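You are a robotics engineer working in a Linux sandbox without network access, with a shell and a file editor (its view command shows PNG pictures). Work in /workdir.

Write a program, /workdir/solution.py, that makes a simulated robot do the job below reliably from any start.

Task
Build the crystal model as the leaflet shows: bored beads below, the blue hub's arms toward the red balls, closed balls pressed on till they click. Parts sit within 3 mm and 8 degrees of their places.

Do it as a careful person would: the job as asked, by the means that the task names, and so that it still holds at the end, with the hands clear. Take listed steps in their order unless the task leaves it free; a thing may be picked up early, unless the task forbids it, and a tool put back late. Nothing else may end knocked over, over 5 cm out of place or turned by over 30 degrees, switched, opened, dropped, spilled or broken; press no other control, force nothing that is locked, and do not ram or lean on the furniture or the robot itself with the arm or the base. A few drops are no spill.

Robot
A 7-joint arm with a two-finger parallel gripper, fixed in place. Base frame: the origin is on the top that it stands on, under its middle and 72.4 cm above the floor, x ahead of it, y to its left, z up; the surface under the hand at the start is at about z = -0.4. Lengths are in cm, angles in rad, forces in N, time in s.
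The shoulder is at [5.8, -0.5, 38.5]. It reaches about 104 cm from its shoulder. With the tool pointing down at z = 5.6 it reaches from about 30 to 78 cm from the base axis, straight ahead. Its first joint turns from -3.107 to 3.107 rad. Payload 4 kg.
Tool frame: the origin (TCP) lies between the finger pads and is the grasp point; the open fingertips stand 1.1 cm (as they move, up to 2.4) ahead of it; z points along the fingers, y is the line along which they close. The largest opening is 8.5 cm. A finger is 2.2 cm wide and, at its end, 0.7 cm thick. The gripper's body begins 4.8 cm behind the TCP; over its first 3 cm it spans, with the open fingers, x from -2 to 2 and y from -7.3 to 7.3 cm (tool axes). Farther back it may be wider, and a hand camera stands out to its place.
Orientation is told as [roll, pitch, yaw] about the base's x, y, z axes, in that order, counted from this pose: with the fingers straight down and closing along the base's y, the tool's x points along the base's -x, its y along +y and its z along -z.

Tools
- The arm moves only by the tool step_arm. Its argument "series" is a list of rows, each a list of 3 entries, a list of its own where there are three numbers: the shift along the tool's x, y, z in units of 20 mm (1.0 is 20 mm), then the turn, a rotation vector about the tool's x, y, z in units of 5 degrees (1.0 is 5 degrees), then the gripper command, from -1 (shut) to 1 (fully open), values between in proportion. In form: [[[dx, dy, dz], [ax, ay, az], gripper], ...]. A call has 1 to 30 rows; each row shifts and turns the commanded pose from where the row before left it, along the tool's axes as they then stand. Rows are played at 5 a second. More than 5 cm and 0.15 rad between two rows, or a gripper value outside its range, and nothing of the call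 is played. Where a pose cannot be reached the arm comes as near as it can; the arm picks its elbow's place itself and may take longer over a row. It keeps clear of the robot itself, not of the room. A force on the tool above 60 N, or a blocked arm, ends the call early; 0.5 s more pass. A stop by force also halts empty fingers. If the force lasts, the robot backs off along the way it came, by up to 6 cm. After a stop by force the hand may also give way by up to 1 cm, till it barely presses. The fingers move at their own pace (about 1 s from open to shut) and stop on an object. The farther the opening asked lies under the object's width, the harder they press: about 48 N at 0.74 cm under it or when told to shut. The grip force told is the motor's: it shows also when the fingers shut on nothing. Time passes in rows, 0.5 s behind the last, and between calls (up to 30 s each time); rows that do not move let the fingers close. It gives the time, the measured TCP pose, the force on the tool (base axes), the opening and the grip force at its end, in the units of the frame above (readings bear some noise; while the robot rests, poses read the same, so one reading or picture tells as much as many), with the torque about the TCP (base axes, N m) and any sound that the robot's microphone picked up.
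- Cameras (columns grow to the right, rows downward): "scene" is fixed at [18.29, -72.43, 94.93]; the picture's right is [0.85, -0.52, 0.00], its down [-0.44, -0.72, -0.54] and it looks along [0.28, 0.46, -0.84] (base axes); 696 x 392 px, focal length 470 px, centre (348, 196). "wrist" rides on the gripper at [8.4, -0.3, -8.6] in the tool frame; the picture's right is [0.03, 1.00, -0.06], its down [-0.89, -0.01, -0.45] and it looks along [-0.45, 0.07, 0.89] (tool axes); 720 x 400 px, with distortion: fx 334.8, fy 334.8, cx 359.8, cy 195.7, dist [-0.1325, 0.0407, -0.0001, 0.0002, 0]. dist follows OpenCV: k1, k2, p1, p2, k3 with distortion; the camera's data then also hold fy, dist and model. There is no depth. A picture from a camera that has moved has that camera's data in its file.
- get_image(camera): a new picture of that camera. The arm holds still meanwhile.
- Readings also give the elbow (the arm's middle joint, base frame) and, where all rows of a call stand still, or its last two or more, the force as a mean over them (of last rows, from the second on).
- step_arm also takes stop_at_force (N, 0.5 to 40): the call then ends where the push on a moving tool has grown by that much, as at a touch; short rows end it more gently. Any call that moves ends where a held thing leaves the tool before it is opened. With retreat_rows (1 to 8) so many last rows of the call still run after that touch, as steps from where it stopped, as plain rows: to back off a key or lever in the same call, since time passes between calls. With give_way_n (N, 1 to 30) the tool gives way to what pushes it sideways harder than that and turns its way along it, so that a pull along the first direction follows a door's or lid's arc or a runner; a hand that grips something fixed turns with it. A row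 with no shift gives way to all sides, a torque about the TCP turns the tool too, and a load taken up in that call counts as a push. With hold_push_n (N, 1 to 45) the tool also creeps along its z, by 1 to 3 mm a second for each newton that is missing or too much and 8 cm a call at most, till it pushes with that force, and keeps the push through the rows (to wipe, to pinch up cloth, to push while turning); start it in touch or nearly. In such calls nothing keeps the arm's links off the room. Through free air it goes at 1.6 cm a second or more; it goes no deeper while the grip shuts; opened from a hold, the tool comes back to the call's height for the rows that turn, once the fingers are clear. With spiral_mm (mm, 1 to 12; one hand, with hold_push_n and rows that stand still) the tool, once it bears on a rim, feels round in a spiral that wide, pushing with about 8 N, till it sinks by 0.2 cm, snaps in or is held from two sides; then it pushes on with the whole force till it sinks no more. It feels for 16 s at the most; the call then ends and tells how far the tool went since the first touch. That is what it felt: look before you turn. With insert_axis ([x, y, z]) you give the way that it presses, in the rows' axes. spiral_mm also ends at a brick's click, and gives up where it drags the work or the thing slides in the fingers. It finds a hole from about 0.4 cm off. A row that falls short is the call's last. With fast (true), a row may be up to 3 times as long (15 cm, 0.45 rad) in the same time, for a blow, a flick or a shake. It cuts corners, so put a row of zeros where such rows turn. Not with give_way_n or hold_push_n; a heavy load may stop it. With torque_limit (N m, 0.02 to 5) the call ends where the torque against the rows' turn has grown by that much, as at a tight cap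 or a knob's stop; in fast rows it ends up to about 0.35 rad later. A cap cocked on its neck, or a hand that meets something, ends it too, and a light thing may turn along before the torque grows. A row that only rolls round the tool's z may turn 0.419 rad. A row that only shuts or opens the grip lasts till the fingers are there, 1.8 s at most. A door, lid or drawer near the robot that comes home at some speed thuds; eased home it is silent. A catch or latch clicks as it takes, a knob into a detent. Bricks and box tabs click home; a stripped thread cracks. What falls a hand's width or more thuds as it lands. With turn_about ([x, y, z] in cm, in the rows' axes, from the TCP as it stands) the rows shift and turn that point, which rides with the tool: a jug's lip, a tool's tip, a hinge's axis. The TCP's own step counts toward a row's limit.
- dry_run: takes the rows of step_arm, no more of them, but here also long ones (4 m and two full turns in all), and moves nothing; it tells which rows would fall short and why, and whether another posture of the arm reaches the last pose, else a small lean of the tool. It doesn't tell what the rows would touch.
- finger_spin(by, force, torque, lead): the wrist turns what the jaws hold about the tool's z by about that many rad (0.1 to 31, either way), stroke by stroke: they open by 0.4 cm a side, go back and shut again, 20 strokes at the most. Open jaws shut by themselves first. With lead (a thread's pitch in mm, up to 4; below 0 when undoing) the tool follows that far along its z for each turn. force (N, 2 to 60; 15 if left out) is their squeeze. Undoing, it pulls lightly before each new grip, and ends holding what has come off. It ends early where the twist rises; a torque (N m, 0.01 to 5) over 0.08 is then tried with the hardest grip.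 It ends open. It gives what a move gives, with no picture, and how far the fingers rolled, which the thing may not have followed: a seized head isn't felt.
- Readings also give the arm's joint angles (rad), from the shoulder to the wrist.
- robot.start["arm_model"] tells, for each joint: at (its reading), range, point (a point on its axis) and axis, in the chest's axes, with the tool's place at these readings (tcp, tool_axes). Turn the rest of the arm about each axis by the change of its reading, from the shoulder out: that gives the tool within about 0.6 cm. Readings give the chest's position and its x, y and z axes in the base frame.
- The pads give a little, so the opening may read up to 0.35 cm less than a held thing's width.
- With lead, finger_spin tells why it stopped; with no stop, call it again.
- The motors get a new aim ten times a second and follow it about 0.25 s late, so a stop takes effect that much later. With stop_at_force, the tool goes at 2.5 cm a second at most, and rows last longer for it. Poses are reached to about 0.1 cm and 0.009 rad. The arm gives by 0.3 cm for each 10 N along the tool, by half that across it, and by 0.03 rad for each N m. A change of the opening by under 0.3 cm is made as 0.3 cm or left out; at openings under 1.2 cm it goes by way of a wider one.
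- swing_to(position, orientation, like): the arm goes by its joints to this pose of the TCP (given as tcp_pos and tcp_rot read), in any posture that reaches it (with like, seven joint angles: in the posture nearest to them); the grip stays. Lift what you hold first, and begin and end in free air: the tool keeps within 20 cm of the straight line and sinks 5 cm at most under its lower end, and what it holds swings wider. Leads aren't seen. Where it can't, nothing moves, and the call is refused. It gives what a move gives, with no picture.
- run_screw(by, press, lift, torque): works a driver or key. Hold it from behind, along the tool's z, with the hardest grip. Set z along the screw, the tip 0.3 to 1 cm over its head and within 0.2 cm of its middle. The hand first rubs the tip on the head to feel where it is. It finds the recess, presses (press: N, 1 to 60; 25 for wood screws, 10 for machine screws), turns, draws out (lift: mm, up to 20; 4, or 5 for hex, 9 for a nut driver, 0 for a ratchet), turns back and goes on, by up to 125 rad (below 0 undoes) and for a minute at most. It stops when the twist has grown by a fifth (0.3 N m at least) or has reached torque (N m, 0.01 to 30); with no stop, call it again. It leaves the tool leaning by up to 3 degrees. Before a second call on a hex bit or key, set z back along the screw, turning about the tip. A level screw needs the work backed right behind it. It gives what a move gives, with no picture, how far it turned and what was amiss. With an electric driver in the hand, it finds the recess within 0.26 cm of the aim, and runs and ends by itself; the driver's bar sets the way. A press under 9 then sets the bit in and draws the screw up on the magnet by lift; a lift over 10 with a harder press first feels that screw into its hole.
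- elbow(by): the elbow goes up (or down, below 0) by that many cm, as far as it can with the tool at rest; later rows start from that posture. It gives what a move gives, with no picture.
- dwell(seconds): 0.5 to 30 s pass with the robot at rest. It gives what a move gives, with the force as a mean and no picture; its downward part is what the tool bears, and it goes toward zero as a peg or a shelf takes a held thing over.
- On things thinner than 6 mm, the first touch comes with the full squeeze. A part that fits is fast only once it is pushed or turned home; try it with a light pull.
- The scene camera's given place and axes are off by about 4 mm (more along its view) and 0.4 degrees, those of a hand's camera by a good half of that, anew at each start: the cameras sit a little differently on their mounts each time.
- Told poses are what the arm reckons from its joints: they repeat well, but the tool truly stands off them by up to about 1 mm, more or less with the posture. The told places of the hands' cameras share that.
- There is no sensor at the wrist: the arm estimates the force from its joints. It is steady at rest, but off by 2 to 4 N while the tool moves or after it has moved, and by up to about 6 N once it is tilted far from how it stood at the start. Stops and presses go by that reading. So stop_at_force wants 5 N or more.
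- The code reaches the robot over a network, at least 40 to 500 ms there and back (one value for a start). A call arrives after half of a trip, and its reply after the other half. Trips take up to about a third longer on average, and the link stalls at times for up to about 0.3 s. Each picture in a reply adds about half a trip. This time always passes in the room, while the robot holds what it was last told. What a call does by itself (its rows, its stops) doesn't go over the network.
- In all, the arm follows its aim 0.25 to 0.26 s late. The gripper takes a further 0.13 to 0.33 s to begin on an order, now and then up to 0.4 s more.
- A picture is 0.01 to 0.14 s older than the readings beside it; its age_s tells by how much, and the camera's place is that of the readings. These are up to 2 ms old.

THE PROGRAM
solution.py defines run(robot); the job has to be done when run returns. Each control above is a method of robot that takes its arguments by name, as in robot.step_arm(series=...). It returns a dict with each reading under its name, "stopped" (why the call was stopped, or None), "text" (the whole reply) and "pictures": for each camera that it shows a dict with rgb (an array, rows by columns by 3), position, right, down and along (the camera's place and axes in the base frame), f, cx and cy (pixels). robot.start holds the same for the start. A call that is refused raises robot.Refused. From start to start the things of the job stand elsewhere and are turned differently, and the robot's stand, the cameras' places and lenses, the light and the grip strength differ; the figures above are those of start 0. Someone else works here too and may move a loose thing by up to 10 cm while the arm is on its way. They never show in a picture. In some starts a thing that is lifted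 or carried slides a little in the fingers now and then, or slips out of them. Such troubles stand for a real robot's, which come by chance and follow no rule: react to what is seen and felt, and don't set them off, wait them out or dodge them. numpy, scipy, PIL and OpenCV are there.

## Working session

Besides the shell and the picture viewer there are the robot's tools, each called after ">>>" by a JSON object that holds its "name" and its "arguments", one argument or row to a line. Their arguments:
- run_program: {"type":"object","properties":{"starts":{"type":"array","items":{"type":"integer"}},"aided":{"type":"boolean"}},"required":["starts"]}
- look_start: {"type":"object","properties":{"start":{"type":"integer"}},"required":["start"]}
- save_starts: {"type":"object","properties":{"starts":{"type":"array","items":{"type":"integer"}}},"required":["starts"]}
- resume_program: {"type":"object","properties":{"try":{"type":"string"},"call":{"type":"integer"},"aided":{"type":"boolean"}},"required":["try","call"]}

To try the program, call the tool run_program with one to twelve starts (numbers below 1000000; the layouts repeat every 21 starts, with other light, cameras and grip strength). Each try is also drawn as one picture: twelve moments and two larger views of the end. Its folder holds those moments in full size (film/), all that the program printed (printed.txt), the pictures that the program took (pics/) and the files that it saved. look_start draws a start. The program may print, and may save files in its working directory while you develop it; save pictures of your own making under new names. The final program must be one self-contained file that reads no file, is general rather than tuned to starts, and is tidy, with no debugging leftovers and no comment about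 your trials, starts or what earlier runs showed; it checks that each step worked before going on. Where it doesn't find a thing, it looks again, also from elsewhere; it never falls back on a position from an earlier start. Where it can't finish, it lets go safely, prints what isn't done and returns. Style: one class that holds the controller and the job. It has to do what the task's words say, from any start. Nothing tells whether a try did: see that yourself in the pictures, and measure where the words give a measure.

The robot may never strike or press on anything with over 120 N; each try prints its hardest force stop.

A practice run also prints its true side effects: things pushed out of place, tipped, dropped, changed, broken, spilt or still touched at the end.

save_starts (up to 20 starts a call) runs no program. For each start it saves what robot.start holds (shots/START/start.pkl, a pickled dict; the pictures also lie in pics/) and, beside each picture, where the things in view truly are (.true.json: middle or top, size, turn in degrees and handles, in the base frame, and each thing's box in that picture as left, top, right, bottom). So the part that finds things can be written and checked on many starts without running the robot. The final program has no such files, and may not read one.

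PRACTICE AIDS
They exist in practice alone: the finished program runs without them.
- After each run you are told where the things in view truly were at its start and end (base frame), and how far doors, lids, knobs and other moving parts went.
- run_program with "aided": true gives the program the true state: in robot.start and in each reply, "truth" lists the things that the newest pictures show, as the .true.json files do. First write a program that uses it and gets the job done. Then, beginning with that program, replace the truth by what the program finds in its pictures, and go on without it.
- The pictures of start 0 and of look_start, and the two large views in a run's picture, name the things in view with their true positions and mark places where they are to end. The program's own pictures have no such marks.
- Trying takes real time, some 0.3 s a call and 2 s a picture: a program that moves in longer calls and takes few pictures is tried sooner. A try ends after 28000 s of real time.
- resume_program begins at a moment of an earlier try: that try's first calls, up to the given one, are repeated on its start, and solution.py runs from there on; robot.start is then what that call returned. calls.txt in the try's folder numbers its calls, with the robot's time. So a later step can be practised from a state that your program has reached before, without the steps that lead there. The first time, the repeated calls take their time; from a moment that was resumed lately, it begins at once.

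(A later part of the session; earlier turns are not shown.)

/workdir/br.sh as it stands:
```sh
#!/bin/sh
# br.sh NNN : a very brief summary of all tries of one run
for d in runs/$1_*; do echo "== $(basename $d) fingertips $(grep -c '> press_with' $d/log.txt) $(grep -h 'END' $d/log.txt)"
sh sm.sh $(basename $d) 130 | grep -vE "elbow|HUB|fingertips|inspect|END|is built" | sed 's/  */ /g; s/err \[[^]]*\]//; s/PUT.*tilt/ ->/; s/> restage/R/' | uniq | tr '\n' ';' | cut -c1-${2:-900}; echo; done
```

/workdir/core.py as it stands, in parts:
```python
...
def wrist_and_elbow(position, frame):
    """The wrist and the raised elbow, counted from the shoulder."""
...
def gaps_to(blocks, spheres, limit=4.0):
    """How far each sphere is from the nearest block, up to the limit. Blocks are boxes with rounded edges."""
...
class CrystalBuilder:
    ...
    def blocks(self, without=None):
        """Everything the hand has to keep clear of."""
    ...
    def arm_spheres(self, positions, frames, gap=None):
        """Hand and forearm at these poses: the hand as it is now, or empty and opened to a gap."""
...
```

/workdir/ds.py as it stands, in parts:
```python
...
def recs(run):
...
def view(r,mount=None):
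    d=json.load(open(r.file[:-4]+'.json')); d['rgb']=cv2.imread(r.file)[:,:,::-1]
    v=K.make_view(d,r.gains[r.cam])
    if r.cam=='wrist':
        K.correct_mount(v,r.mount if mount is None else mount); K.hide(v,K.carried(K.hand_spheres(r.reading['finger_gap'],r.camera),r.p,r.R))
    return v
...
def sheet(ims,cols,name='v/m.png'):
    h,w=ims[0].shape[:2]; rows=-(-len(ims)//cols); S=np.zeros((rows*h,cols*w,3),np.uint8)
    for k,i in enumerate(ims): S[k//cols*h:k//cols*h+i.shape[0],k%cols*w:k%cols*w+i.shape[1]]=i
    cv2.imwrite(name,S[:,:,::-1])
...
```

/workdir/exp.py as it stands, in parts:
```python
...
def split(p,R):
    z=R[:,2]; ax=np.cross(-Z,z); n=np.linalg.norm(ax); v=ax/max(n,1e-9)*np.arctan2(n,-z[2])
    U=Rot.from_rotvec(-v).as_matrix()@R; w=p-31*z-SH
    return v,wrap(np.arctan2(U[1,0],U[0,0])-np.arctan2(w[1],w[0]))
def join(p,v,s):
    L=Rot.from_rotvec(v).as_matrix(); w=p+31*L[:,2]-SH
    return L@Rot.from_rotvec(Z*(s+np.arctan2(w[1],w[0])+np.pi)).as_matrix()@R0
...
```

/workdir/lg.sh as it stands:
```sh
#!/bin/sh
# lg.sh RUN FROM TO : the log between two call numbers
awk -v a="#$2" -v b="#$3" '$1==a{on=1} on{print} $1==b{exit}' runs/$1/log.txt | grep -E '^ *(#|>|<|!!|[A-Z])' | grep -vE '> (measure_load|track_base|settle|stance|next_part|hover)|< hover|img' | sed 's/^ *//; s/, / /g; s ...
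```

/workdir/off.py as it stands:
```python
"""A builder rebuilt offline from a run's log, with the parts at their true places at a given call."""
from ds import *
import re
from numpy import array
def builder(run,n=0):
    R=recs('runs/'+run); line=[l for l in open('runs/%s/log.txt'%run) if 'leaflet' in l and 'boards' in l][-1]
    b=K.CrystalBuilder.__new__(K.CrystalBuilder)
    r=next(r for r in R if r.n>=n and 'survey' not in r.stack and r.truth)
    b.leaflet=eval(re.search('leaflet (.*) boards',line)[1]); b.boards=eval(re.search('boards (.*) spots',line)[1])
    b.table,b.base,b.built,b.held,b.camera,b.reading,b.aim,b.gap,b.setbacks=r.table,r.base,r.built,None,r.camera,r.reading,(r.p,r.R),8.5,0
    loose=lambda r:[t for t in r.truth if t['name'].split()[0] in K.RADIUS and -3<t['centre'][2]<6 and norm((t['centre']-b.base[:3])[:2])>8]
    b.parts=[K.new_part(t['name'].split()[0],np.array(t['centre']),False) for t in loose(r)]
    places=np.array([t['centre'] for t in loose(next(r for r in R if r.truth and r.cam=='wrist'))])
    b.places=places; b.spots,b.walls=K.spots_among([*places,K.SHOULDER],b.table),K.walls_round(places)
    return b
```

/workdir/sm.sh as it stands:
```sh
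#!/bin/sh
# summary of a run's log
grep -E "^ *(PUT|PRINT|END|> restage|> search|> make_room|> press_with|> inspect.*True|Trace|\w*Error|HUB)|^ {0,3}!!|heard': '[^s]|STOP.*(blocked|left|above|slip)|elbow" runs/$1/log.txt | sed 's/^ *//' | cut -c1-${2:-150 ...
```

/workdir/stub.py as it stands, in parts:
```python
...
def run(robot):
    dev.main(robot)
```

>>> {"name": "run_program", "arguments": {
  "starts": [400,401,403,404,405,406,407,408,409,410,411,412],
  "aided": true
}}

```text
start 400: the program ran to its end; ended at 1720 s after 1350 calls; force stops 0; side effects: xt green ball1 on the floor; picture: runs/030_start400/film.png
truly, at the start (base frame, cm): crystal model base middle [37.0, -28.3, 6.4], turned -6.0 degrees; green bead middle [11.6, -32.4, 0.7], turned 131.0 degrees; green bead middle [20.3, -22.1, 1.9], turned -47.0 degrees; green bead middle [27.5, -40.3, 0.7], turned 73.0 degrees; green bead middle [38.5, -40.6, 0.7], turned -156.0 degrees; red bead middle [5.7, -39.5, 0.5], turned 177.0 degrees; blue hub middle [55.3, -43.5, 2.8], turned -98.0 degrees; green ball middle [0.0, -26.6, 2.0], turned 145.0 degrees; green ball middle [6.7, -16.6, 2.0], turned 118.0 degrees; green ball middle [47.1, -33.4, 0.8], turned -86.0 degrees; green ball middle [71.5, -42.2, 0.8], turned -180.0 degrees; red ball middle [15.2, -16.7, 1.8], turned -119.0 degrees; red ball middle [0.8, -37.2, 0.6], turned -165.0 degrees; red ball middle [79.6, -33.6, 0.6], turned 82.0 degrees; red ball middle [58.9, -37.2, 1.8], turned -142.0 degrees; red ball middle [54.4, -19.9, 0.6], turned 63.0 degrees
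truly, at the end (base frame, cm): crystal model base middle [36.7, -28.0, 6.4], turned -8.0 degrees; green bead middle [42.3, -23.8, 3.6], turned -178.0 degrees; green bead middle [40.9, -33.7, 3.6], turned -70.0 degrees; green bead middle [31.0, -32.3, 3.6], turned 102.0 degrees; green bead middle [32.4, -22.4, 3.6], turned -121.0 degrees; red bead middle [36.7, -28.0, 3.6], turned -128.0 degrees; blue hub middle [36.7, -28.0, 8.5], turned -98.0 degrees; green ball middle [32.4, -22.4, 13.6], turned -155.0 degrees; green ball middle [-10.1, -60.9, -71.2], turned 84.0 degrees; green ball middle [41.0, -33.7, 13.6], turned -171.0 degrees; green ball middle [31.1, -32.3, 13.6], turned 163.0 degrees; red ball middle [41.6, -28.7, 8.6], turned -110.0 degrees; red ball middle [36.0, -33.0, 8.6], turned -13.0 degrees; red ball middle [36.7, -28.0, 13.6], turned 66.0 degrees; red ball middle [31.7, -27.3, 8.6], turned -94.0 degrees; red ball middle [37.4, -23.1, 8.6], turned 62.0 degrees
Not done: no green ball was found; no green ball on the rod at (5, -5)

start 401: the program ran to its end; ended at 1045 s after 708 calls; force stops 0; side effects: none; picture: runs/030_start401/film.png
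truly, at the start (base frame, cm): crystal model base middle [31.6, -31.1, 6.6], turned -21.0 degrees; green bead middle [-8.8, -23.4, 1.0], turned 77.0 degrees; green bead middle [15.8, -17.4, 1.0], turned -45.0 degrees; green bead middle [26.4, -43.8, 1.0], turned -124.0 degrees; green bead middle [68.8, -51.8, 1.0], turned -130.0 degrees; red bead middle [1.0, -26.1, 2.0], turned -70.0 degrees; blue hub middle [48.6, -49.9, 3.0], turned 87.0 degrees; green ball middle [12.1, -41.7, 1.0], turned -148.0 degrees; green ball middle [-8.2, -35.3, 1.0], turned -48.0 degrees; green ball middle [70.3, -31.1, 1.0], turned -79.0 degrees; green ball middle [59.0, -50.3, 1.0], turned -30.0 degrees; red ball middle [14.5, -33.3, 2.0], turned 76.0 degrees; red ball middle [-1.0, -38.6, 0.8], turned 166.0 degrees; red ball middle [42.9, -30.4, 0.8], turned -117.0 degrees; red ball middle [62.0, -38.7, 2.0], turned 73.0 degrees; red ball middle [58.4, -34.7, 2.0], turned 68.0 degrees
truly, at the end (base frame, cm): crystal model base middle [31.5, -31.0, 6.6], turned -21.0 degrees; green bead middle [34.4, -37.4, 3.8], turned 135.0 degrees; green bead middle [25.0, -33.9, 3.8], turned -40.0 degrees; green bead middle [28.6, -24.5, 3.8], turned -113.0 degrees; green bead middle [37.9, -28.1, 3.8], turned 145.0 degrees; red bead middle [31.5, -31.0, 3.8], turned -1.0 degrees; blue hub middle [31.5, -31.0, 8.7], turned 157.0 degrees; green ball middle [28.6, -24.5, 13.9], turned -116.0 degrees; green ball middle [37.9, -28.1, 13.9], turned 23.0 degrees; green ball middle [34.3, -37.5, 13.9], turned -106.0 degrees; green ball middle [25.0, -33.9, 13.9], turned -45.0 degrees; red ball middle [33.3, -26.3, 8.9], turned 107.0 degrees; red ball middle [31.5, -31.0, 13.9], turned -155.0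 degrees; red ball middle [36.1, -32.8, 8.9], turned 142.0 degrees; red ball middle [29.7, -35.7, 8.9], turned 59.0 degrees; red ball middle [26.8, -29.2, 8.9], turned 43.0 degrees
The model is built.

start 403: the program ran to its end; ended at 774 s after 542 calls; force stops 0; side effects: none; picture: runs/030_start403/film.png
truly, at the start (base frame, cm): crystal model base middle [59.3, -18.1, 6.4], turned 26.0 degrees; green bead middle [35.6, -29.5, 0.8], turned 23.0 degrees; green bead middle [34.3, -5.6, 0.8], turned 31.0 degrees; green bead middle [26.1, -28.8, 0.8], turned -120.0 degrees; green bead middle [58.3, -0.5, 0.8], turned 22.0 degrees; red bead middle [44.6, -27.6, 0.6], turned 26.0 degrees; blue hub middle [76.5, -14.7, 4.0], turned -158.0 degrees; green ball middle [18.9, -30.8, 0.8], turned 34.0 degrees; green ball middle [15.7, -25.3, 0.8], turned 105.0 degrees; green ball middle [94.1, -16.3, 0.8], turned -143.0 degrees; green ball middle [67.8, 0.1, 0.8], turned 58.0 degrees; red ball middle [40.1, -4.4, 0.6], turned 167.0 degrees; red ball middle [38.1, -22.1, 1.8], turned -25.0 degrees; red ball middle [74.2, -8.1, 1.8], turned -1.0 degrees; red ball middle [98.4, -7.0, 0.6], turned -62.0 degrees; red ball middle [47.8, -1.3, 0.6], turned 149.0 degrees
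truly, at the end (base frame, cm): crystal model base middle [59.3, -18.1, 6.4], turned 26.0 degrees; green bead middle [52.6, -15.8, 3.6], turned 50.0 degrees; green bead middle [66.0, -20.4, 3.6], turned -147.0 degrees; green bead middle [57.0, -24.8, 3.6], turned -116.0 degrees; green bead middle [61.7, -11.5, 3.6], turned 20.0 degrees; red bead middle [59.3, -18.1, 3.6], turned 6.0 degrees; blue hub middle [59.3, -18.2, 8.5], turned -155.0 degrees; green ball middle [52.6, -15.8, 13.7], turned 85.0 degrees; green ball middle [57.0, -24.8, 13.7], turned 149.0 degrees; green ball middle [66.0, -20.4, 13.7], turned -26.0 degrees; green ball middle [61.6, -11.4, 13.7], turned 45.0 degrees; red ball middle [61.5, -22.6, 8.7], turned 133.0 degrees; red ball middle [54.8, -20.3, 8.7], turned -119.0 degrees; red ball middle [63.8, -15.9, 8.7], turned -74.0 degrees; red ball middle [59.3, -18.1, 13.7], turned 146.0 degrees; red ball middle [57.1, -13.6, 8.7], turned 76.0 degrees
The model is built.

start 404: the program ran to its end; ended at 791 s after 568 calls; force stops 0; side effects: none; picture: runs/030_start404/film.png
truly, at the start (base frame, cm): crystal model base middle [45.7, -23.4, 6.8], turned -9.0 degrees; green bead middle [35.2, -12.1, 1.1], turned 151.0 degrees; green bead middle [12.7, -31.3, 1.1], turned 107.0 degrees; green bead middle [31.4, -33.6, 1.1], turned -20.0 degrees; green bead middle [88.4, -33.5, 1.1], turned -13.0 degrees; red bead middle [29.1, -11.2, 0.9], turned -27.0 degrees; blue hub middle [85.3, -23.5, 3.2], turned -25.0 degrees; green ball middle [29.2, -22.9, 2.4], turned -168.0 degrees; green ball middle [77.3, -35.5, 2.4], turned -53.0 degrees; green ball middle [57.5, -38.4, 1.2], turned -41.0 degrees; green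 ball middle [47.8, -39.1, 1.2], turned -170.0 degrees; red ball middle [23.4, -22.2, 2.2], turned -74.0 degrees; red ball middle [4.6, -28.3, 1.0], turned 81.0 degrees; red ball middle [60.4, -25.0, 2.2], turned 168.0 degrees; red ball middle [66.4, -17.8, 1.0], turned -65.0 degrees; red ball middle [25.7, -16.3, 2.2], turned 5.0 degrees
truly, at the end (base frame, cm): crystal model base middle [45.7, -23.4, 6.8], turned -9.0 degrees; green bead middle [41.5, -17.7, 4.0], turned 149.0 degrees; green bead middle [49.9, -29.1, 4.0], turned 145.0 degrees; green bead middle [40.0, -27.6, 4.0], turned 8.0 degrees; green bead middle [51.4, -19.2, 4.0], turned -95.0 degrees; red bead middle [45.7, -23.4, 4.0], turned -50.0 degrees; blue hub middle [45.7, -23.4, 8.9], turned -97.0 degrees; green ball middle [40.0, -27.6, 14.0], turned -158.0 degrees; green ball middle [51.4, -19.2, 14.0], turned -50.0 degrees; green ball middle [49.9, -29.1, 14.0], turned -38.0 degrees; green ball middle [41.5, -17.7, 14.0], turned -145.0 degrees; red ball middle [50.7, -24.2, 9.0], turned -53.0 degrees; red ball middle [45.7, -23.4, 14.0], turned 148.0 degrees; red ball middle [46.5, -18.5, 9.0], turned -131.0 degrees; red ball middle [45.0, -28.3, 9.0], turned -83.0 degrees; red ball middle [40.8, -22.7, 9.0], turned 71.0 degrees
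The model is built.

start 405: the program ran to its end; ended at 689 s after 583 calls; force stops 0; side effects: none; picture: runs/030_start405/film.png
truly, at the start (base frame, cm): crystal model base middle [48.7, -14.3, 6.3], turned -173.0 degrees; green bead middle [5.6, -28.0, 0.7], turned -123.0 degrees; green bead middle [24.3, -9.4, 0.7], turned 165.0 degrees; green bead middle [30.3, -32.0, 0.7], turned -63.0 degrees; green bead middle [61.7, -28.3, 0.7], turned 162.0 degrees; red bead middle [35.6, -23.9, 0.4], turned -125.0 degrees; blue hub middle [79.4, -5.1, 2.7], turned -140.0 degrees; green ball middle [72.2, -11.0, 1.9], turned 95.0 degrees; green ball middle [23.1, -26.0, 1.9], turned -150.0 degrees; green ball middle [66.8, -4.1, 0.7], turned -161.0 degrees; green ball middle [68.7, -24.8, 0.7], turned -122.0 degrees; red ball middle [49.3, -28.8, 0.5], turned 131.0 degrees; red ball middle [11.6, -33.4, 0.5], turned -111.0 degrees; red ball middle [33.7, -7.0, 0.5], turned -100.0 degrees; red ball middle [24.8, -20.5, 1.7], turned 72.0 degrees; red ball middle [88.6, -13.3, 0.5], turned 154.0 degrees
truly, at the end (base frame, cm): crystal model base middle [48.7, -14.3, 6.3], turned -173.0 degrees; green bead middle [44.3, -19.9, 3.5], turned -48.0 degrees; green bead middle [43.1, -9.9, 3.5], turned -176.0 degrees; green bead middle [54.2, -18.7, 3.5], turned 8.0 degrees; green bead middle [53.0, -8.7, 3.5], turned -150.0 degrees; red bead middle [48.6, -14.3, 3.5], turned -79.0 degrees; blue hub middle [48.7, -14.3, 8.4], turned -173.0 degrees; green ball middle [44.3, -19.9, 13.5], turned 82.0 degrees; green ball middle [54.2, -18.7, 13.5], turned -116.0 degrees; green ball middle [53.0, -8.7, 13.5], turned -174.0 degrees; green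 ball middle [43.1, -10.0, 13.5], turned -115.0 degrees; red ball middle [53.6, -13.7, 8.6], turned 138.0 degrees; red ball middle [49.3, -19.3, 8.6], turned -83.0 degrees; red ball middle [48.0, -9.4, 8.6], turned -161.0 degrees; red ball middle [43.7, -14.9, 8.6], turned 132.0 degrees; red ball middle [48.7, -14.3, 13.6], turned 144.0 degrees
The model is built.

start 406: the program ran to its end; ended at 807 s after 656 calls; force stops 0; side effects: none; picture: runs/030_start406/film.png
truly, at the start (base frame, cm): crystal model base middle [39.0, -6.8, 7.0], turned -71.0 degrees; green bead middle [16.9, -32.5, 1.4], turned 154.0 degrees; green bead middle [18.2, -2.6, 1.4], turned -88.0 degrees; green bead middle [27.3, -26.0, 1.4], turned 79.0 degrees; green bead middle [16.0, -13.9, 2.6], turned 63.0 degrees; red bead middle [4.0, -28.5, 1.1], turned 21.0 degrees; blue hub middle [61.9, 21.4, 4.6], turned -47.0 degrees; green ball middle [24.1, -11.1, 2.6], turned 93.0 degrees; green ball middle [62.1, 11.0, 2.6], turned -35.0 degrees; green ball middle [76.0, 6.7, 1.4], turned -111.0 degrees; green ball middle [47.3, 13.3, 1.4], turned 74.0 degrees; red ball middle [10.2, -29.5, 2.4], turned 126.0 degrees; red ball middle [17.5, -21.4, 2.4], turned 7.0 degrees; red ball middle [67.0, -1.5, 1.2], turned 33.0 degrees; red ball middle [52.3, 19.1, 1.2], turned -124.0 degrees; red ball middle [57.9, -1.6, 2.4], turned 18.0 degrees
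truly, at the end (base frame, cm): crystal model base middle [38.9, -6.8, 7.0], turned -71.0 degrees; green bead middle [35.8, -13.2, 4.2], turned -139.0 degrees; green bead middle [45.3, -9.8, 4.2], turned -79.0 degrees; green bead middle [42.0, -0.4, 4.2], turned 131.0 degrees; green bead middle [32.5, -3.7, 4.2], turned 106.0 degrees; red bead middle [39.0, -6.8, 4.2], turned 108.0 degrees; blue hub middle [38.9, -6.8, 9.1], turned -70.0 degrees; green ball middle [42.0, -0.4, 14.3], turned 126.0 degrees; green ball middle [35.9, -13.2, 14.3], turned -70.0 degrees; green ball middle [45.3, -9.9, 14.3], turned -130.0 degrees; green ball middle [32.6, -3.7, 14.3], turned 49.0 degrees; red ball middle [40.6, -11.5, 9.3], turned -169.0 degrees; red ball middle [38.9, -6.8, 14.3], turned 88.0 degrees; red ball middle [37.3, -2.1, 9.3], turned -8.0 degrees; red ball middle [34.2, -8.4, 9.3], turned -156.0 degrees; red ball middle [43.7, -5.2, 9.3], turned 68.0 degrees
The model is built.

start 407: the program ran to its end; ended at 854 s after 710 calls; force stops 0; side effects: none; picture: runs/030_start407/film.png
truly, at the start (base frame, cm): crystal model base middle [43.7, -7.2, 7.1], turned -127.0 degrees; green bead middle [17.4, -22.4, 2.6], turned -52.0 degrees; green bead middle [8.6, -30.1, 1.4], turned 154.0 degrees; green bead middle [32.2, -24.5, 1.4], turned -130.0 degrees; green bead middle [67.1, 28.9, 1.4], turned -41.0 degrees; red bead middle [24.4, -1.4, 1.2], turned -167.0 degrees; blue hub middle [67.2, 1.2, 3.4], turned 165.0 degrees; green ball middle [13.6, -33.9, 1.5], turned -174.0 degrees; green ball middle [22.4, -30.0, 1.5], turned 93.0 degrees; green ball middle [79.6, 19.0, 1.4], turned 130.0 degrees; green ball middle [73.5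, 8.0, 1.5], turned -74.0 degrees; red ball middle [23.7, -15.1, 2.5], turned -49.0 degrees; red ball middle [5.5, -31.0, 1.3], turned -130.0 degrees; red ball middle [55.7, 0.1, 2.5], turned 162.0 degrees; red ball middle [56.1, 20.9, 1.3], turned -118.0 degrees; red ball middle [51.4, 17.2, 1.3], turned 72.0 degrees
truly, at the end (base frame, cm): crystal model base middle [43.6, -7.2, 7.1], turned -127.0 degrees; green bead middle [36.6, -8.2, 4.2], turned 40.0 degrees; green bead middle [50.6, -6.2, 4.2], turned -1.0 degrees; green bead middle [42.6, -0.1, 4.2], turned -104.0 degrees; green bead middle [44.7, -14.2, 4.2], turned -63.0 degrees; red bead middle [43.6, -7.2, 4.2], turned -159.0 degrees; blue hub middle [43.6, -7.1, 9.2], turned 143.0 degrees; green ball middle [44.7, -14.2, 14.3], turned -118.0 degrees; green ball middle [42.6, -0.2, 14.3], turned 147.0 degrees; green ball middle [50.6, -6.1, 14.3], turned -63.0 degrees; green ball middle [36.6, -8.2, 14.3], turned -94.0 degrees; red ball middle [39.6, -4.2, 9.3], turned -8.0 degrees; red ball middle [43.6, -7.2, 14.3], turned -41.0 degrees; red ball middle [46.6, -3.2, 9.3], turned 126.0 degrees; red ball middle [47.7, -10.2, 9.3], turned -138.0 degrees; red ball middle [40.7, -11.2, 9.3], turned -53.0 degrees
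The model is built.

start 408: the program ran to its end; ended at 420 s after 328 calls; force stops 0; side effects: none; picture: runs/030_start408/film.png
truly, at the start (base frame, cm): crystal model base middle [49.2, -27.1, 6.4], turned -24.0 degrees; green bead middle [20.4, -33.6, 0.8], turned -136.0 degrees; green bead middle [27.3, -13.0, 0.8], turned 173.0 degrees; green bead middle [64.5, -24.6, 0.8], turned -14.0 degrees; green bead middle [87.2, -33.8, 0.8], turned -27.0 degrees; red bead middle [65.8, -34.3, 1.7], turned 64.0 degrees; blue hub middle [72.7, -51.4, 2.8], turned 11.0 degrees; green ball middle [5.1, -24.0, 0.8], turned 66.0 degrees; green ball middle [64.5, -40.2, 2.0], turned 164.0 degrees; green ball middle [53.5, -46.6, 0.8], turned 99.0 degrees; green ball middle [27.7, -21.4, 2.0], turned -15.0 degrees; red ball middle [31.8, -25.4, 1.8], turned 55.0 degrees; red ball middle [6.5, -32.0, 0.6], turned -29.0 degrees; red ball middle [58.7, -48.4, 0.6], turned 176.0 degrees; red ball middle [85.4, -47.4, 0.6], turned 176.0 degrees; red ball middle [48.1, -43.3, 0.6], turned 102.0 degrees
truly, at the end (base frame, cm): crystal model base middle [49.2, -27.1, 6.4], turned -24.0 degrees; green bead middle [51.7, -33.7, 3.6], turned -122.0 degrees; green bead middle [42.6, -29.7, 3.6], turned -178.0 degrees; green bead middle [46.7, -20.5, 3.6], turned -9.0 degrees; green bead middle [96.3, -54.2, 0.8], turned 122.0 degrees; red bead middle [49.2, -27.1, 3.6], turned 56.0 degrees; blue hub middle [72.7, -51.4, 2.8], turned 11.0 degrees; green ball middle [5.1, -24.0, 0.8], turned 66.0 degrees; green ball middle [64.5, -40.2, 2.0], turned 164.0 degrees; green ball middle [53.5, -46.6, 0.8], turned 99.0 degrees; green ball middle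 [27.7, -21.4, 2.0], turned -15.0 degrees; red ball middle [31.8, -25.4, 1.8], turned 55.0 degrees; red ball middle [6.5, -32.0, 0.6], turned -29.0 degrees; red ball middle [58.7, -48.4, 0.6], turned 176.0 degrees; red ball middle [42.5, -42.3, 0.6], turned 157.0 degrees; red ball middle [48.1, -43.3, 0.6], turned 102.0 degrees
Not done: no grasp reaches a green bead; no green bead on the rod at (5, -5); no blue hub

start 409: the program ran to its end; ended at 719 s after 537 calls; force stops 0; side effects: none; picture: runs/030_start409/film.png
truly, at the start (base frame, cm): crystal model base middle [42.6, -36.3, 6.4], turned 158.0 degrees; green bead middle [1.4, -34.5, 0.8], turned 177.0 degrees; green bead middle [9.8, -39.4, 0.8], turned -14.0 degrees; green bead middle [35.7, -18.4, 0.8], turned 35.0 degrees; green bead middle [60.5, -48.4, 0.8], turned 108.0 degrees; red bead middle [20.8, -38.4, 0.6], turned -143.0 degrees; blue hub middle [77.2, -46.5, 4.0], turned 77.0 degrees; green ball middle [22.3, -21.4, 2.1], turned 83.0 degrees; green ball middle [22.9, -15.8, 0.9], turned -124.0 degrees; green ball middle [58.4, -42.0, 2.1], turned 177.0 degrees; green ball middle [58.7, -33.0, 2.1], turned -69.0 degrees; red ball middle [-0.3, -27.5, 0.6], turned 118.0 degrees; red ball middle [13.4, -31.8, 1.8], turned -101.0 degrees; red ball middle [84.9, -44.8, 0.6], turned 116.0 degrees; red ball middle [72.3, -49.8, 0.6], turned -122.0 degrees; red ball middle [69.1, -27.7, 0.6], turned -49.0 degrees
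truly, at the end (base frame, cm): crystal model base middle [42.5, -36.2, 6.4], turned 158.0 degrees; green bead middle [49.0, -33.5, 3.6], turned -114.0 degrees; green bead middle [45.3, -42.8, 3.6], turned 13.0 degrees; green bead middle [39.8, -29.8, 3.6], turned 31.0 degrees; green bead middle [36.1, -39.0, 3.6], turned 108.0 degrees; red bead middle [42.6, -36.3, 3.6], turned -114.0 degrees; blue hub middle [42.5, -36.2, 8.6], turned 69.0 degrees; green ball middle [45.3, -42.8, 13.7], turned 89.0 degrees; green ball middle [49.1, -33.5, 13.7], turned -115.0 degrees; green ball middle [36.0, -39.0, 13.7], turned 170.0 degrees; green ball middle [39.8, -29.7, 13.7], turned -83.0 degrees; red ball middle [40.7, -40.9, 8.7], turned 141.0 degrees; red ball middle [37.9, -34.4, 8.7], turned -94.0 degrees; red ball middle [47.2, -38.1, 8.7], turned -136.0 degrees; red ball middle [42.5, -36.2, 13.7], turned -114.0 degrees; red ball middle [44.4, -31.6, 8.7], turned -101.0 degrees
The model is built.

start 410: the program ran to its end; ended at 850 s after 619 calls; force stops 0; side effects: none; picture: runs/030_start410/film.png
truly, at the start (base frame, cm): crystal model base middle [44.6, -22.6, 7.1], turned 13.0 degrees; green bead middle [20.0, -40.0, 1.5], turned -58.0 degrees; green bead middle [3.0, -33.6, 1.5], turned -91.0 degrees; green bead middle [35.0, -27.5, 1.5], turned 81.0 degrees; green bead middle [86.6, -26.2, 1.5], turned -111.0 degrees; red bead middle [19.9, -14.5, 1.3], turned -164.0 degrees; blue hub middle [64.8, -36.7, 3.5], turned 134.0 degrees; green ball middle [18.6, -31.0, 2.8], turned 151.0 degrees; green ball middle [12.9, -37.9, 1.6], turned -63.0 degrees; green ball middle [66.2, -10.9, 1.6], turned -11.0 degrees; green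 ball middle [79.4, -9.8, 1.6], turned -76.0 degrees; red ball middle [37.0, -11.9, 1.3], turned 87.0 degrees; red ball middle [34.3, -34.2, 1.3], turned 11.0 degrees; red ball middle [75.5, -32.6, 1.3], turned 12.0 degrees; red ball middle [18.9, -24.9, 2.5], turned 40.0 degrees; red ball middle [65.3, -18.3, 2.5], turned 37.0 degrees
truly, at the end (base frame, cm): crystal model base middle [44.6, -22.6, 7.1], turned 13.0 degrees; green bead middle [48.4, -16.5, 4.3], turned 11.0 degrees; green bead middle [38.6, -18.8, 4.3], turned -21.0 degrees; green bead middle [50.6, -26.3, 4.3], turned -175.0 degrees; green bead middle [40.9, -28.6, 4.3], turned -144.0 degrees; red bead middle [44.6, -22.6, 4.3], turned -150.0 degrees; blue hub middle [44.6, -22.6, 9.3], turned 102.0 degrees; green ball middle [38.6, -18.9, 14.4], turned -172.0 degrees; green ball middle [40.9, -28.6, 14.4], turned -22.0 degrees; green ball middle [48.3, -16.6, 14.4], turned 0.0 degrees; green ball middle [50.7, -26.3, 14.4], turned -101.0 degrees; red ball middle [39.8, -23.7, 9.4], turned 55.0 degrees; red ball middle [49.5, -21.4, 9.4], turned 19.0 degrees; red ball middle [44.6, -22.6, 14.4], turned 39.0 degrees; red ball middle [45.8, -27.4, 9.4], turned 9.0 degrees; red ball middle [43.5, -17.7, 9.4], turned 5.0 degrees
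The model is built.

start 411: the simulator could not run this start; take another

start 412: the program ran to its end; ended at 874 s after 655 calls; force stops 0; side effects: none; picture: runs/030_start412/film.png
truly, at the start (base frame, cm): crystal model base middle [52.8, -17.0, 7.0], turned -52.0 degrees; green bead middle [41.1, -0.4, 1.3], turned -90.0 degrees; green bead middle [15.4, -30.9, 1.3], turned 25.0 degrees; green bead middle [48.0, -4.3, 1.3], turned 114.0 degrees; green bead middle [67.9, -3.0, 2.5], turned 105.0 degrees; red bead middle [35.8, -3.6, 1.1], turned 90.0 degrees; blue hub middle [82.1, -2.1, 4.6], turned 62.0 degrees; green ball middle [30.6, -29.1, 1.4], turned -78.0 degrees; green ball middle [36.5, -24.2, 1.4], turned 133.0 degrees; green ball middle [77.9, 6.3, 2.6], turned 114.0 degrees; green ball middle [81.9, -16.7, 1.4], turned -116.0 degrees; red ball middle [10.0, -26.4, 1.2], turned 180.0 degrees; red ball middle [57.0, 2.7, 1.2], turned 33.0 degrees; red ball middle [73.6, -16.7, 1.2], turned 131.0 degrees; red ball middle [67.7, -17.4, 1.2], turned 178.0 degrees; red ball middle [66.6, 4.1, 2.4], turned 75.0 degrees
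truly, at the end (base frame, cm): crystal model base middle [52.6, -17.0, 7.0], turned -53.0 degrees; green bead middle [45.6, -16.0, 4.2], turned -113.0 degrees; green bead middle [59.6, -18.0, 4.2], turned 93.0 degrees; green bead middle [53.6, -10.0, 4.2], turned 82.0 degrees; green bead middle [51.6, -23.9, 4.2], turned 89.0 degrees; red bead middle [52.7, -17.0, 4.2], turned 49.0 degrees; blue hub middle [52.6, -17.0, 9.1], turned 38.0 degrees; green ball middle [45.6, -16.0, 14.2], turned -51.0 degrees; green ball middle [53.6, -10.0, 14.2], turned 159.0 degrees; green ball middle [59.6, -18.0, 14.2], turned 97.0 degrees; green ball middle [51.6, -24.0, 14.2], turned -140.0 degrees; red ball middle [55.6, -21.0, 9.2], turned -123.0 degrees; red ball middle [56.6, -14.0, 9.2], turned 36.0 degrees; red ball middle [49.6, -13.0, 9.2], turned 124.0 degrees; red ball middle [52.6, -17.0, 14.2], turned 142.0 degrees; red ball middle [48.6, -20.0, 9.2], turned 108.0 degrees
The model is built.
```

```bash
cd /workdir
sh br.sh 030 3000 2>/dev/null | grep -v '^$' | sed -E 's/#([0-9]+) t[^;]*STO[^;]*;/SLIP#\1;/g; s/ n[0-9]+ hole/ h/g; s/ d0//g; s/([0-9])\.[0-9]+/\1/g; s/a part (is )?//g' | cut -c1-620
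```

```text
== 030_start400 fingertips 3  END built 14 cpu 73
R <red [ 15 -16 1] h None f1>; -> 0;R <red [ 79 -33 0] h None f1>; -> 0;R <green [ 6 -16 1] h None f1>;SLIP#413;#414 t491 1 [12, -40, 2] [0, -0, 1] F [0, -0, 1] g 4 0 q {'heard': 'thud, thud'};!! slipped out of the fingers;> search green;R <green [ 47 -33 0] h 73 f1>; -> 58;> search green;R <green [ 15 -39 0] h 118 f2>; -> 0;> search green;!! no green ball was found;> search green;!! no green ball was found;> search green;!! no green ball was found;> search green;!! no green ball was found;> search green;!! no green ball was found;> search green;!! no green ball was found;> search green;!! no green ball was found
== 030_start401 fingertips 0  END built 15 cpu 40
R <green [ 68 -51 0] h 3 f1>; -> 0;!! a red ball does not go on its rod; -> 61;R <red [ 42 -30 0] h 52 f1>; -> 71;R <red [ 44 -47 0] h 101 f2>; -> 0;R <red [ 2 -37 0] h 117 f2>; -> 0;
== 030_start403 fingertips 0  END built 15 cpu 36
R <green [34 -5 0] h 85 f1>;PUT <green [ 45 -27 0] h 4 f1> ;R <red [98 -7 0] h None f1>; -> 0;R <green [ 94 -16 0] h None f1>; -> 0;
== 030_start404 fingertips 3  END built 15 cpu 36
R <green [ 88 -33 1] h 2 f1>; -> 0;!! not where it was;R <blue [ 85 -23 3] h None f1>; -> 0;
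== 030_start405 fingertips 1  END built 15 cpu 38
!! not where it was;R <green [ 30 -31 0] h 50 f1>;PUT <red [ 24 -20 1] h None f0> ;R <red [ 88 -13 0] h None f1>; -> 0;
== 030_start406 fingertips 1  END built 15 cpu 41
R <green [18 -2 1] h 3 f1>; -> 0;!! the fingers missed the part;R <red [ 14 -16 2] h None f1>; -> 0;
== 030_start407 fingertips 4  END built 15 cpu 44
SLIP#108;R <green [ 8 -30 1] h 69 f1>; -> 108;R <green [ 29 -24 1] h 105 f2>;PUT <green [ 29 -24 1] h 3 f2> ;R <green [79 19 1] h 33 f1>; -> 122;R <green [54 23 1] h 59 f2>; -> 77;R <green [55 22 1] h 98 f3>; -> 0;
== 030_start408 fingertips 0  END built 4 cpu 33
R <green [ 87 -33 0] h 1 f1>;#145 t198 5 [83, -32, 16] [-0, 0, 2] F [-1, -2, 0] g 0 32 q [-0 1 -0 0 -0. 0 0] ST;!! slipped out of the fingers;> search green;R <green [ 96 -54 0] h 67 f1>;> make_room <green [ 96 -54 0] h 67 f1>;R <red [ 85 -47 0] h None f0>; -> 0;!! no grasp reaches a green bead;R <green [ 96 -54 0] h 69 f2>;> make_room <green [ 96 -54 0] h 69 f2>;!! no grasp reaches a green bead;R <green [ 96 -54 0] h 69 f3>;> make_room <green [ 96 -54 0] h 69 f3>;!! no grasp reaches a green bead;R <green [ 96 -54 0] h 69 f4>;> make_room <green [ 96 -54 0] h 69 f4>;!! no grasp reaches a green bead;R <green [ 96 -
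== 030_start409 fingertips 1  END built 15 cpu 35
R <blue [ 77 -46 3] h None f1>; -> 0;R <red [ 72 -49 0] h None f1>; -> 0;R <red [ 84 -44 0] h None f1>; -> 0;
== 030_start410 fingertips 2  END built 15 cpu 39
R <green [ 86 -26 1] h 4 f1>; -> 0;R <green [ 34 -27 1] h 104 f1>; -> 72;R <green [ 27 -37 1] h 69 f2>; -> 0;R <red [ 75 -32 1] h None f1>; -> 0;
== 030_start412 fingertips 2  END built 15 cpu 42
!! a red ball does not go on its rod; -> 71;R <red [42 -0 1] h 105 f2>; -> 0;SLIP#445;!! the arm was stopped on its way;
```

```bash
cd /workdir; f(){ sh lg.sh $1 $2 $3 400 | grep -E '^(#|LOAD)' | sed -E 's/ q \[[^]]*\]//; s/the commanded pose is now the measured one//; s/  +/ /g' | cut -c1-210; echo; }; f 030_start400 404 414; f 030_start408 140 146; f 030_start407 105 110; f 030_start412 440 449
```

```text
#404 t478 1 [5.68 -18.94 8.53] [0.0 -0.421 1.18] F [0.2 1.2 0.7] g 4.77 0.0 q 
#405 t481 2 [6.45 -17.09 4.0] [0.0 -0.421 1.18] F [0.1 -0.8 1.9] g 4.77 0.0 q 
#406 t482 1 [6.5 -17.1 3.02] [0.0 -0.421 1.178] F [0.4 0.5 1.7] g 4.77 0.1 q 
#407 t484 1 [6.5 -17.09 3.04] [0.0 -0.421 1.178] F [0.3 0.6 2.3] g 3.36 46.8 q 
#408 t485 1 [6.48 -17.09 3.98] [0.0 -0.419 1.178] F [-0.7 0.7 -1.0] g 3.36 47.3 q 
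#409 t486 3 [5.68 -19.02 8.59] [0.0 -0.421 1.178] F [-0.4 -0.3 0.4] g 3.36 46.9 q 
LOAD [0.04 0. 1.18] lean 24 TRUE green ball err [-0.85 -2.01 5.5 ] yaw 118.0 tilt 0
#411 t488 7 [13.28 -42.38 7.34] [0.007 -0.424 1.876] F [-0.7 0.5 -0.9] g 3.36 46.9 
LOAD [0.07 0.05 0.75] lean 24 TRUE green ball err [-0.04 -0.06 -0.07] yaw 157.0 tilt 1
#413 t490 3 [12.64 -40.19 2.42] [0.005 -0.424 1.875] F [0.2 -0.1 1.5] g 0.0 1.8 q STOP row 3: the held thing left the tool; {'stopped in row 3': 'the held thing left the tool; the commanded pose is now the meas
#414 t491 1 [12.63 -40.19 2.43] [0.005 -0.423 1.873] F [0.1 -0.4 1.3] g 4.23 0.1 q {'heard': 'thud thud'}

#140 t192 1 [86.67 -33.57 1.93] [-0.005 0.561 2.874] F [-0.5 -1.4 -2.0] g 4.75 0.0 q 
#141 t194 1 [86.68 -33.57 2.09] [-0.005 0.562 2.874] F [-0.2 -1.0 -0.4] g 3.24 39.7 q 
#142 t194 1 [86.59 -33.64 2.94] [-0.005 0.558 2.875] F [-0.4 -1.1 -0.2] g 3.24 40.0 q 
#143 t196 2 [84.04 -32.87 7.07] [-0.005 0.56 2.876] F [1.3 -2.8 1.0] g 3.24 40.0 q 
LOAD [-0.23 0. 1.43] lean 32 TRUE green bead err [-2.61 0.79 4.94] yaw -27.0 tilt 0
#145 t198 5 [83.99 -32.84 16.29] [-0.005 0.559 2.875] F [-1.6 -2.6 0.7] g 0.0 32.8 STOP row 4: the held thing left the tool; {'stopped in row 4': 'the held thing left the tool; the commanded pose is now the mea
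#146 t200 1 [84.02 -32.84 16.4] [-0.005 0.56 2.875] F [-1.3 -2.5 0.5] g 4.19 0.1 q 

#105 t148 1 [36.84 -7.99 17.5] [0.003 -0.142 -2.499] F [1.2 0.4 1.6] g 3.32 46.8 q 
#106 t150 8 [36.84 -8.0 15.91] [0.001 -0.142 -2.499] F [-0.8 0.9 2.1] g 3.32 46.7 q 
LOAD [-0.03 0.04 1.29] lean 8 TRUE green bead err [-0.01 0.04 -0.16] yaw -7.0 tilt 0
#108 t151 3 [36.86 -8.0 14.29] [0.001 -0.142 -2.499] F [-0.8 1.2 4.4] g 0.56 15.8 q STOP row 1: the held thing left the tool; {'stopped in row 1': 'the held thing left the tool; the commanded pose is now the me
#109 t153 1 [36.86 -8.0 14.29] [0.001 -0.142 -2.499] F [0.2 0.7 2.9] g 4.2 0.0 q 
```

```bash
cd /workdir; grep -B9 -A6 "the arm was stopped" runs/030_start412/log.txt | head -14 | sed -E 's/^ +//; s/  +/ /g' | cut -c1-330; python - <<'E'
from ds import *
R=recs('runs/030_start400'); rs=[r for r in R if 400<=r.n<=419][:4]
sheet([np.clip(view(r).rgb,0,255).astype(np.uint8) for r in rs[:2]],2); print([r.n for r in rs])
E
```

```text
#439 img wrist
> look_at [ 42.49 -24.82 1.13] 1.80 1.25 21
#441 t593 30 [25.07, -9.35, 10.72] [-0.227, -0.592, -1.956] F [-0.5, -0.8, 0.7] g 8.53 0.1 q [0.4 0.8 0.4 2.3 0.3 0.5 0.8] 
#442 t596 12 [34.72, -5.46, 11.64] [-0.976, -0.45, -0.119] F [1.0, -4.0, -0.5] g 8.53 0.1 q [1. 1.1 0.3 2.2 0.9 0.7 1.1] {'the forearm leant on something, up to 43 N': '', 'hardest press of base, trunk or arm so far': '42 N'}
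#443 img wrist
> stance <red [ 42.49 -24.82 1.14] n7 hole None d0 f3> ball
< stance z[0. 0. 1.]
> pick <red [ 42.49 -24.82 1.14] n7 hole None d0 f3> generator
#445 t598 2 [34.67, -5.57, 11.8] [-0.979, -0.447, -0.117] F [0.2, -4.3, -4.9] g 8.53 0.1 q STOP stopped in row 2: the arm was blocked (forearm on something outside); the commanded pose is now the measured o {'the forearm leant on something, up to 65 N': '', 'hardest press of base, trunk or arm so far': '63 N', 'stops so far': 1,
!! the arm was stopped on its way
!! the arm was stopped on its way
!! the arm was stopped on its way
> add red ball (0,0) 14.40
> fetch red ball arr
[403, 412, 419]
```

View /workdir/v/m.png

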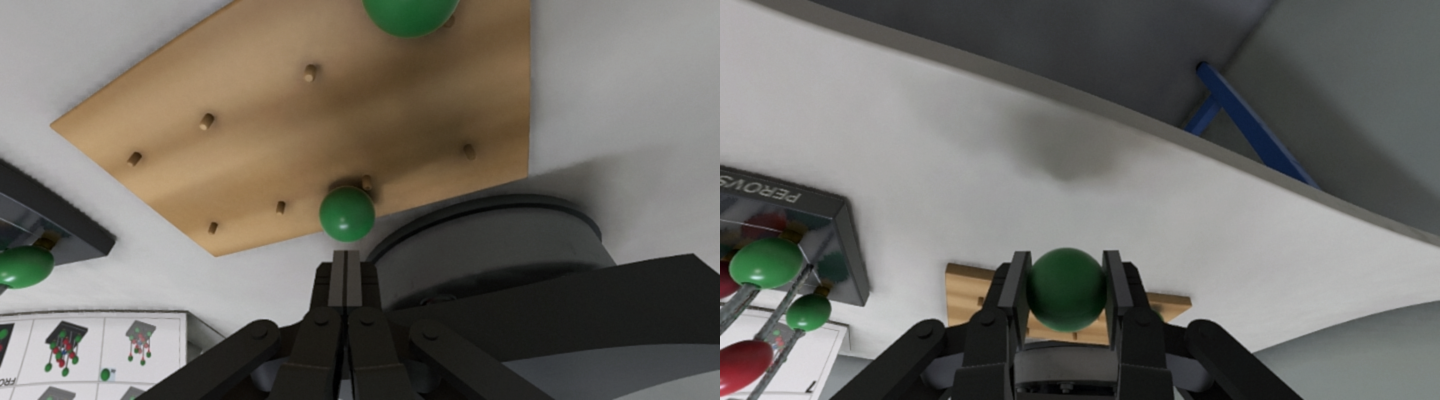

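```bash
cd /workdir; grep -l "leant" runs/*/log.txt; cat > t22.py <<'E'
from off import *
b=builder('030_start412',443)
R=recs('runs/030_start412')
print(b.aim[0],b.reading['elbow'],'model elbow',K.SHOULDER+K.wrist_and_elbow(*b.aim)[1],'wrist',K.SHOULDER+K.wrist_and_elbow(*b.aim)[0])
print(b.leaflet,b.walls)
print([t for t in next(r for r in R if r.truth and any('leaf' in t['name'] for t in r.truth)).truth if 'leaf' in t['name']])
S=b.arm_spheres(*b.aim)
for k,bl in enumerate(b.blocks()):
    g=K.gaps_to([bl],S,limit=9.0)
    if g.min()<6: print(k,bl[0],bl[2],'%.1f'%g.min(),S[g.argmin()])
E
python t22.py; cat > t23.py <<'E'
from ds import *
import re
out=[]
for d in sorted(glob.glob('runs/0[23]*')):
    first=None; row=[]
    for l in open(d+'/log.txt'):
        l=l.strip()
        if l.startswith('< pick True'): first='new'
        m=re.match(r'LOAD \[(.*?)\]',l)
        if m:
            c=np.array(m[1].split(),float)
            if not isinstance(first,str) and norm((c-first)[[0,2]])>0.33: row.append('%.1f,%.1f'%tuple((c-first)[[0,2]]))
            first=c
        if 'held thing left' in l: row.append('OUT')
    if row: print(d[5:8]+d[-4:],' '.join(row[:8]),end=' | ')
E
python t23.py
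```

```text
runs/023_start110/log.txt
runs/027_start315/log.txt
runs/030_start412/log.txt
[34.72 -5.46 11.64] [28.2, 30.51, 57.11] model elbow [34.15 24.28 58.26] wrist [30.27 20.93 27.28]
(array([68.91, 11.51, -0.24,  0.14]), np.float64(22.675175284085004)) [(array([0.94, 0.35, 0.  ]), np.float64(94.08221450572611)), (array([-0.94, -0.35, -0.  ]), np.float64(17.95489988298566)), (array([-0.35,  0.94,  0.  ]), 22)]
023t110 -0.3,0.2 OUT -0.3,0.4 | 024t216 -0.2,0.3 | 024t220 OUT | 024t224 -0.7,0.6 | 025t213 0.0,-0.6 | 026t300 OUT | 026t302 0.0,-0.4 | 026t305 0.3,-0.3 | 027t308 2.6,-2.4 0.0,-0.5 | 027t309 -4.4,5.3 | 027t311 -0.2,0.3 | 027t312 OUT | 027t314 OUT | 027t315 -1.3,2.0 | 027t318 OUT | 027t319 0.0,0.9 | 030t400 0.0,-0.4 OUT | 030t401 -0.3,0.3 0.3,-0.3 | 030t407 OUT | 030t408 OUT | Traceback (most recent call last):
  File "/workdir/t22.py", line 6, in <module>
    print([t for t in next(r for r in R if r.truth and any('leaf' in t['name'] for t in r.truth)).truth if 'leaf' in t['name']])
                      ~~~~^^^^^^^^^^^^^^^^^^^^^^^^^^^^^^^^^^^^^^^^^^^^^^^^^^^^^^^^^^^^^^^^^^^^^^^
StopIteration
```

```bash
cd /workdir; ls runs/030_start412/film/; python - <<'E'
import cv2,glob
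fs=sorted(glob.glob('/workdir/runs/030_start412/film/*'))
im=cv2.imread(fs[0]); print(im.shape); cv2.imwrite('/workdir/v/m.png',im)
E
```

```text
00_0s.png
01_44s.png
02_80s.png
03_104s.png
04_149s.png
05_208s.png
06_291s.png
07_403s.png
08_556s.png
09_652s.png
10_763s.png
11_874s.png
(400, 640, 3)
```

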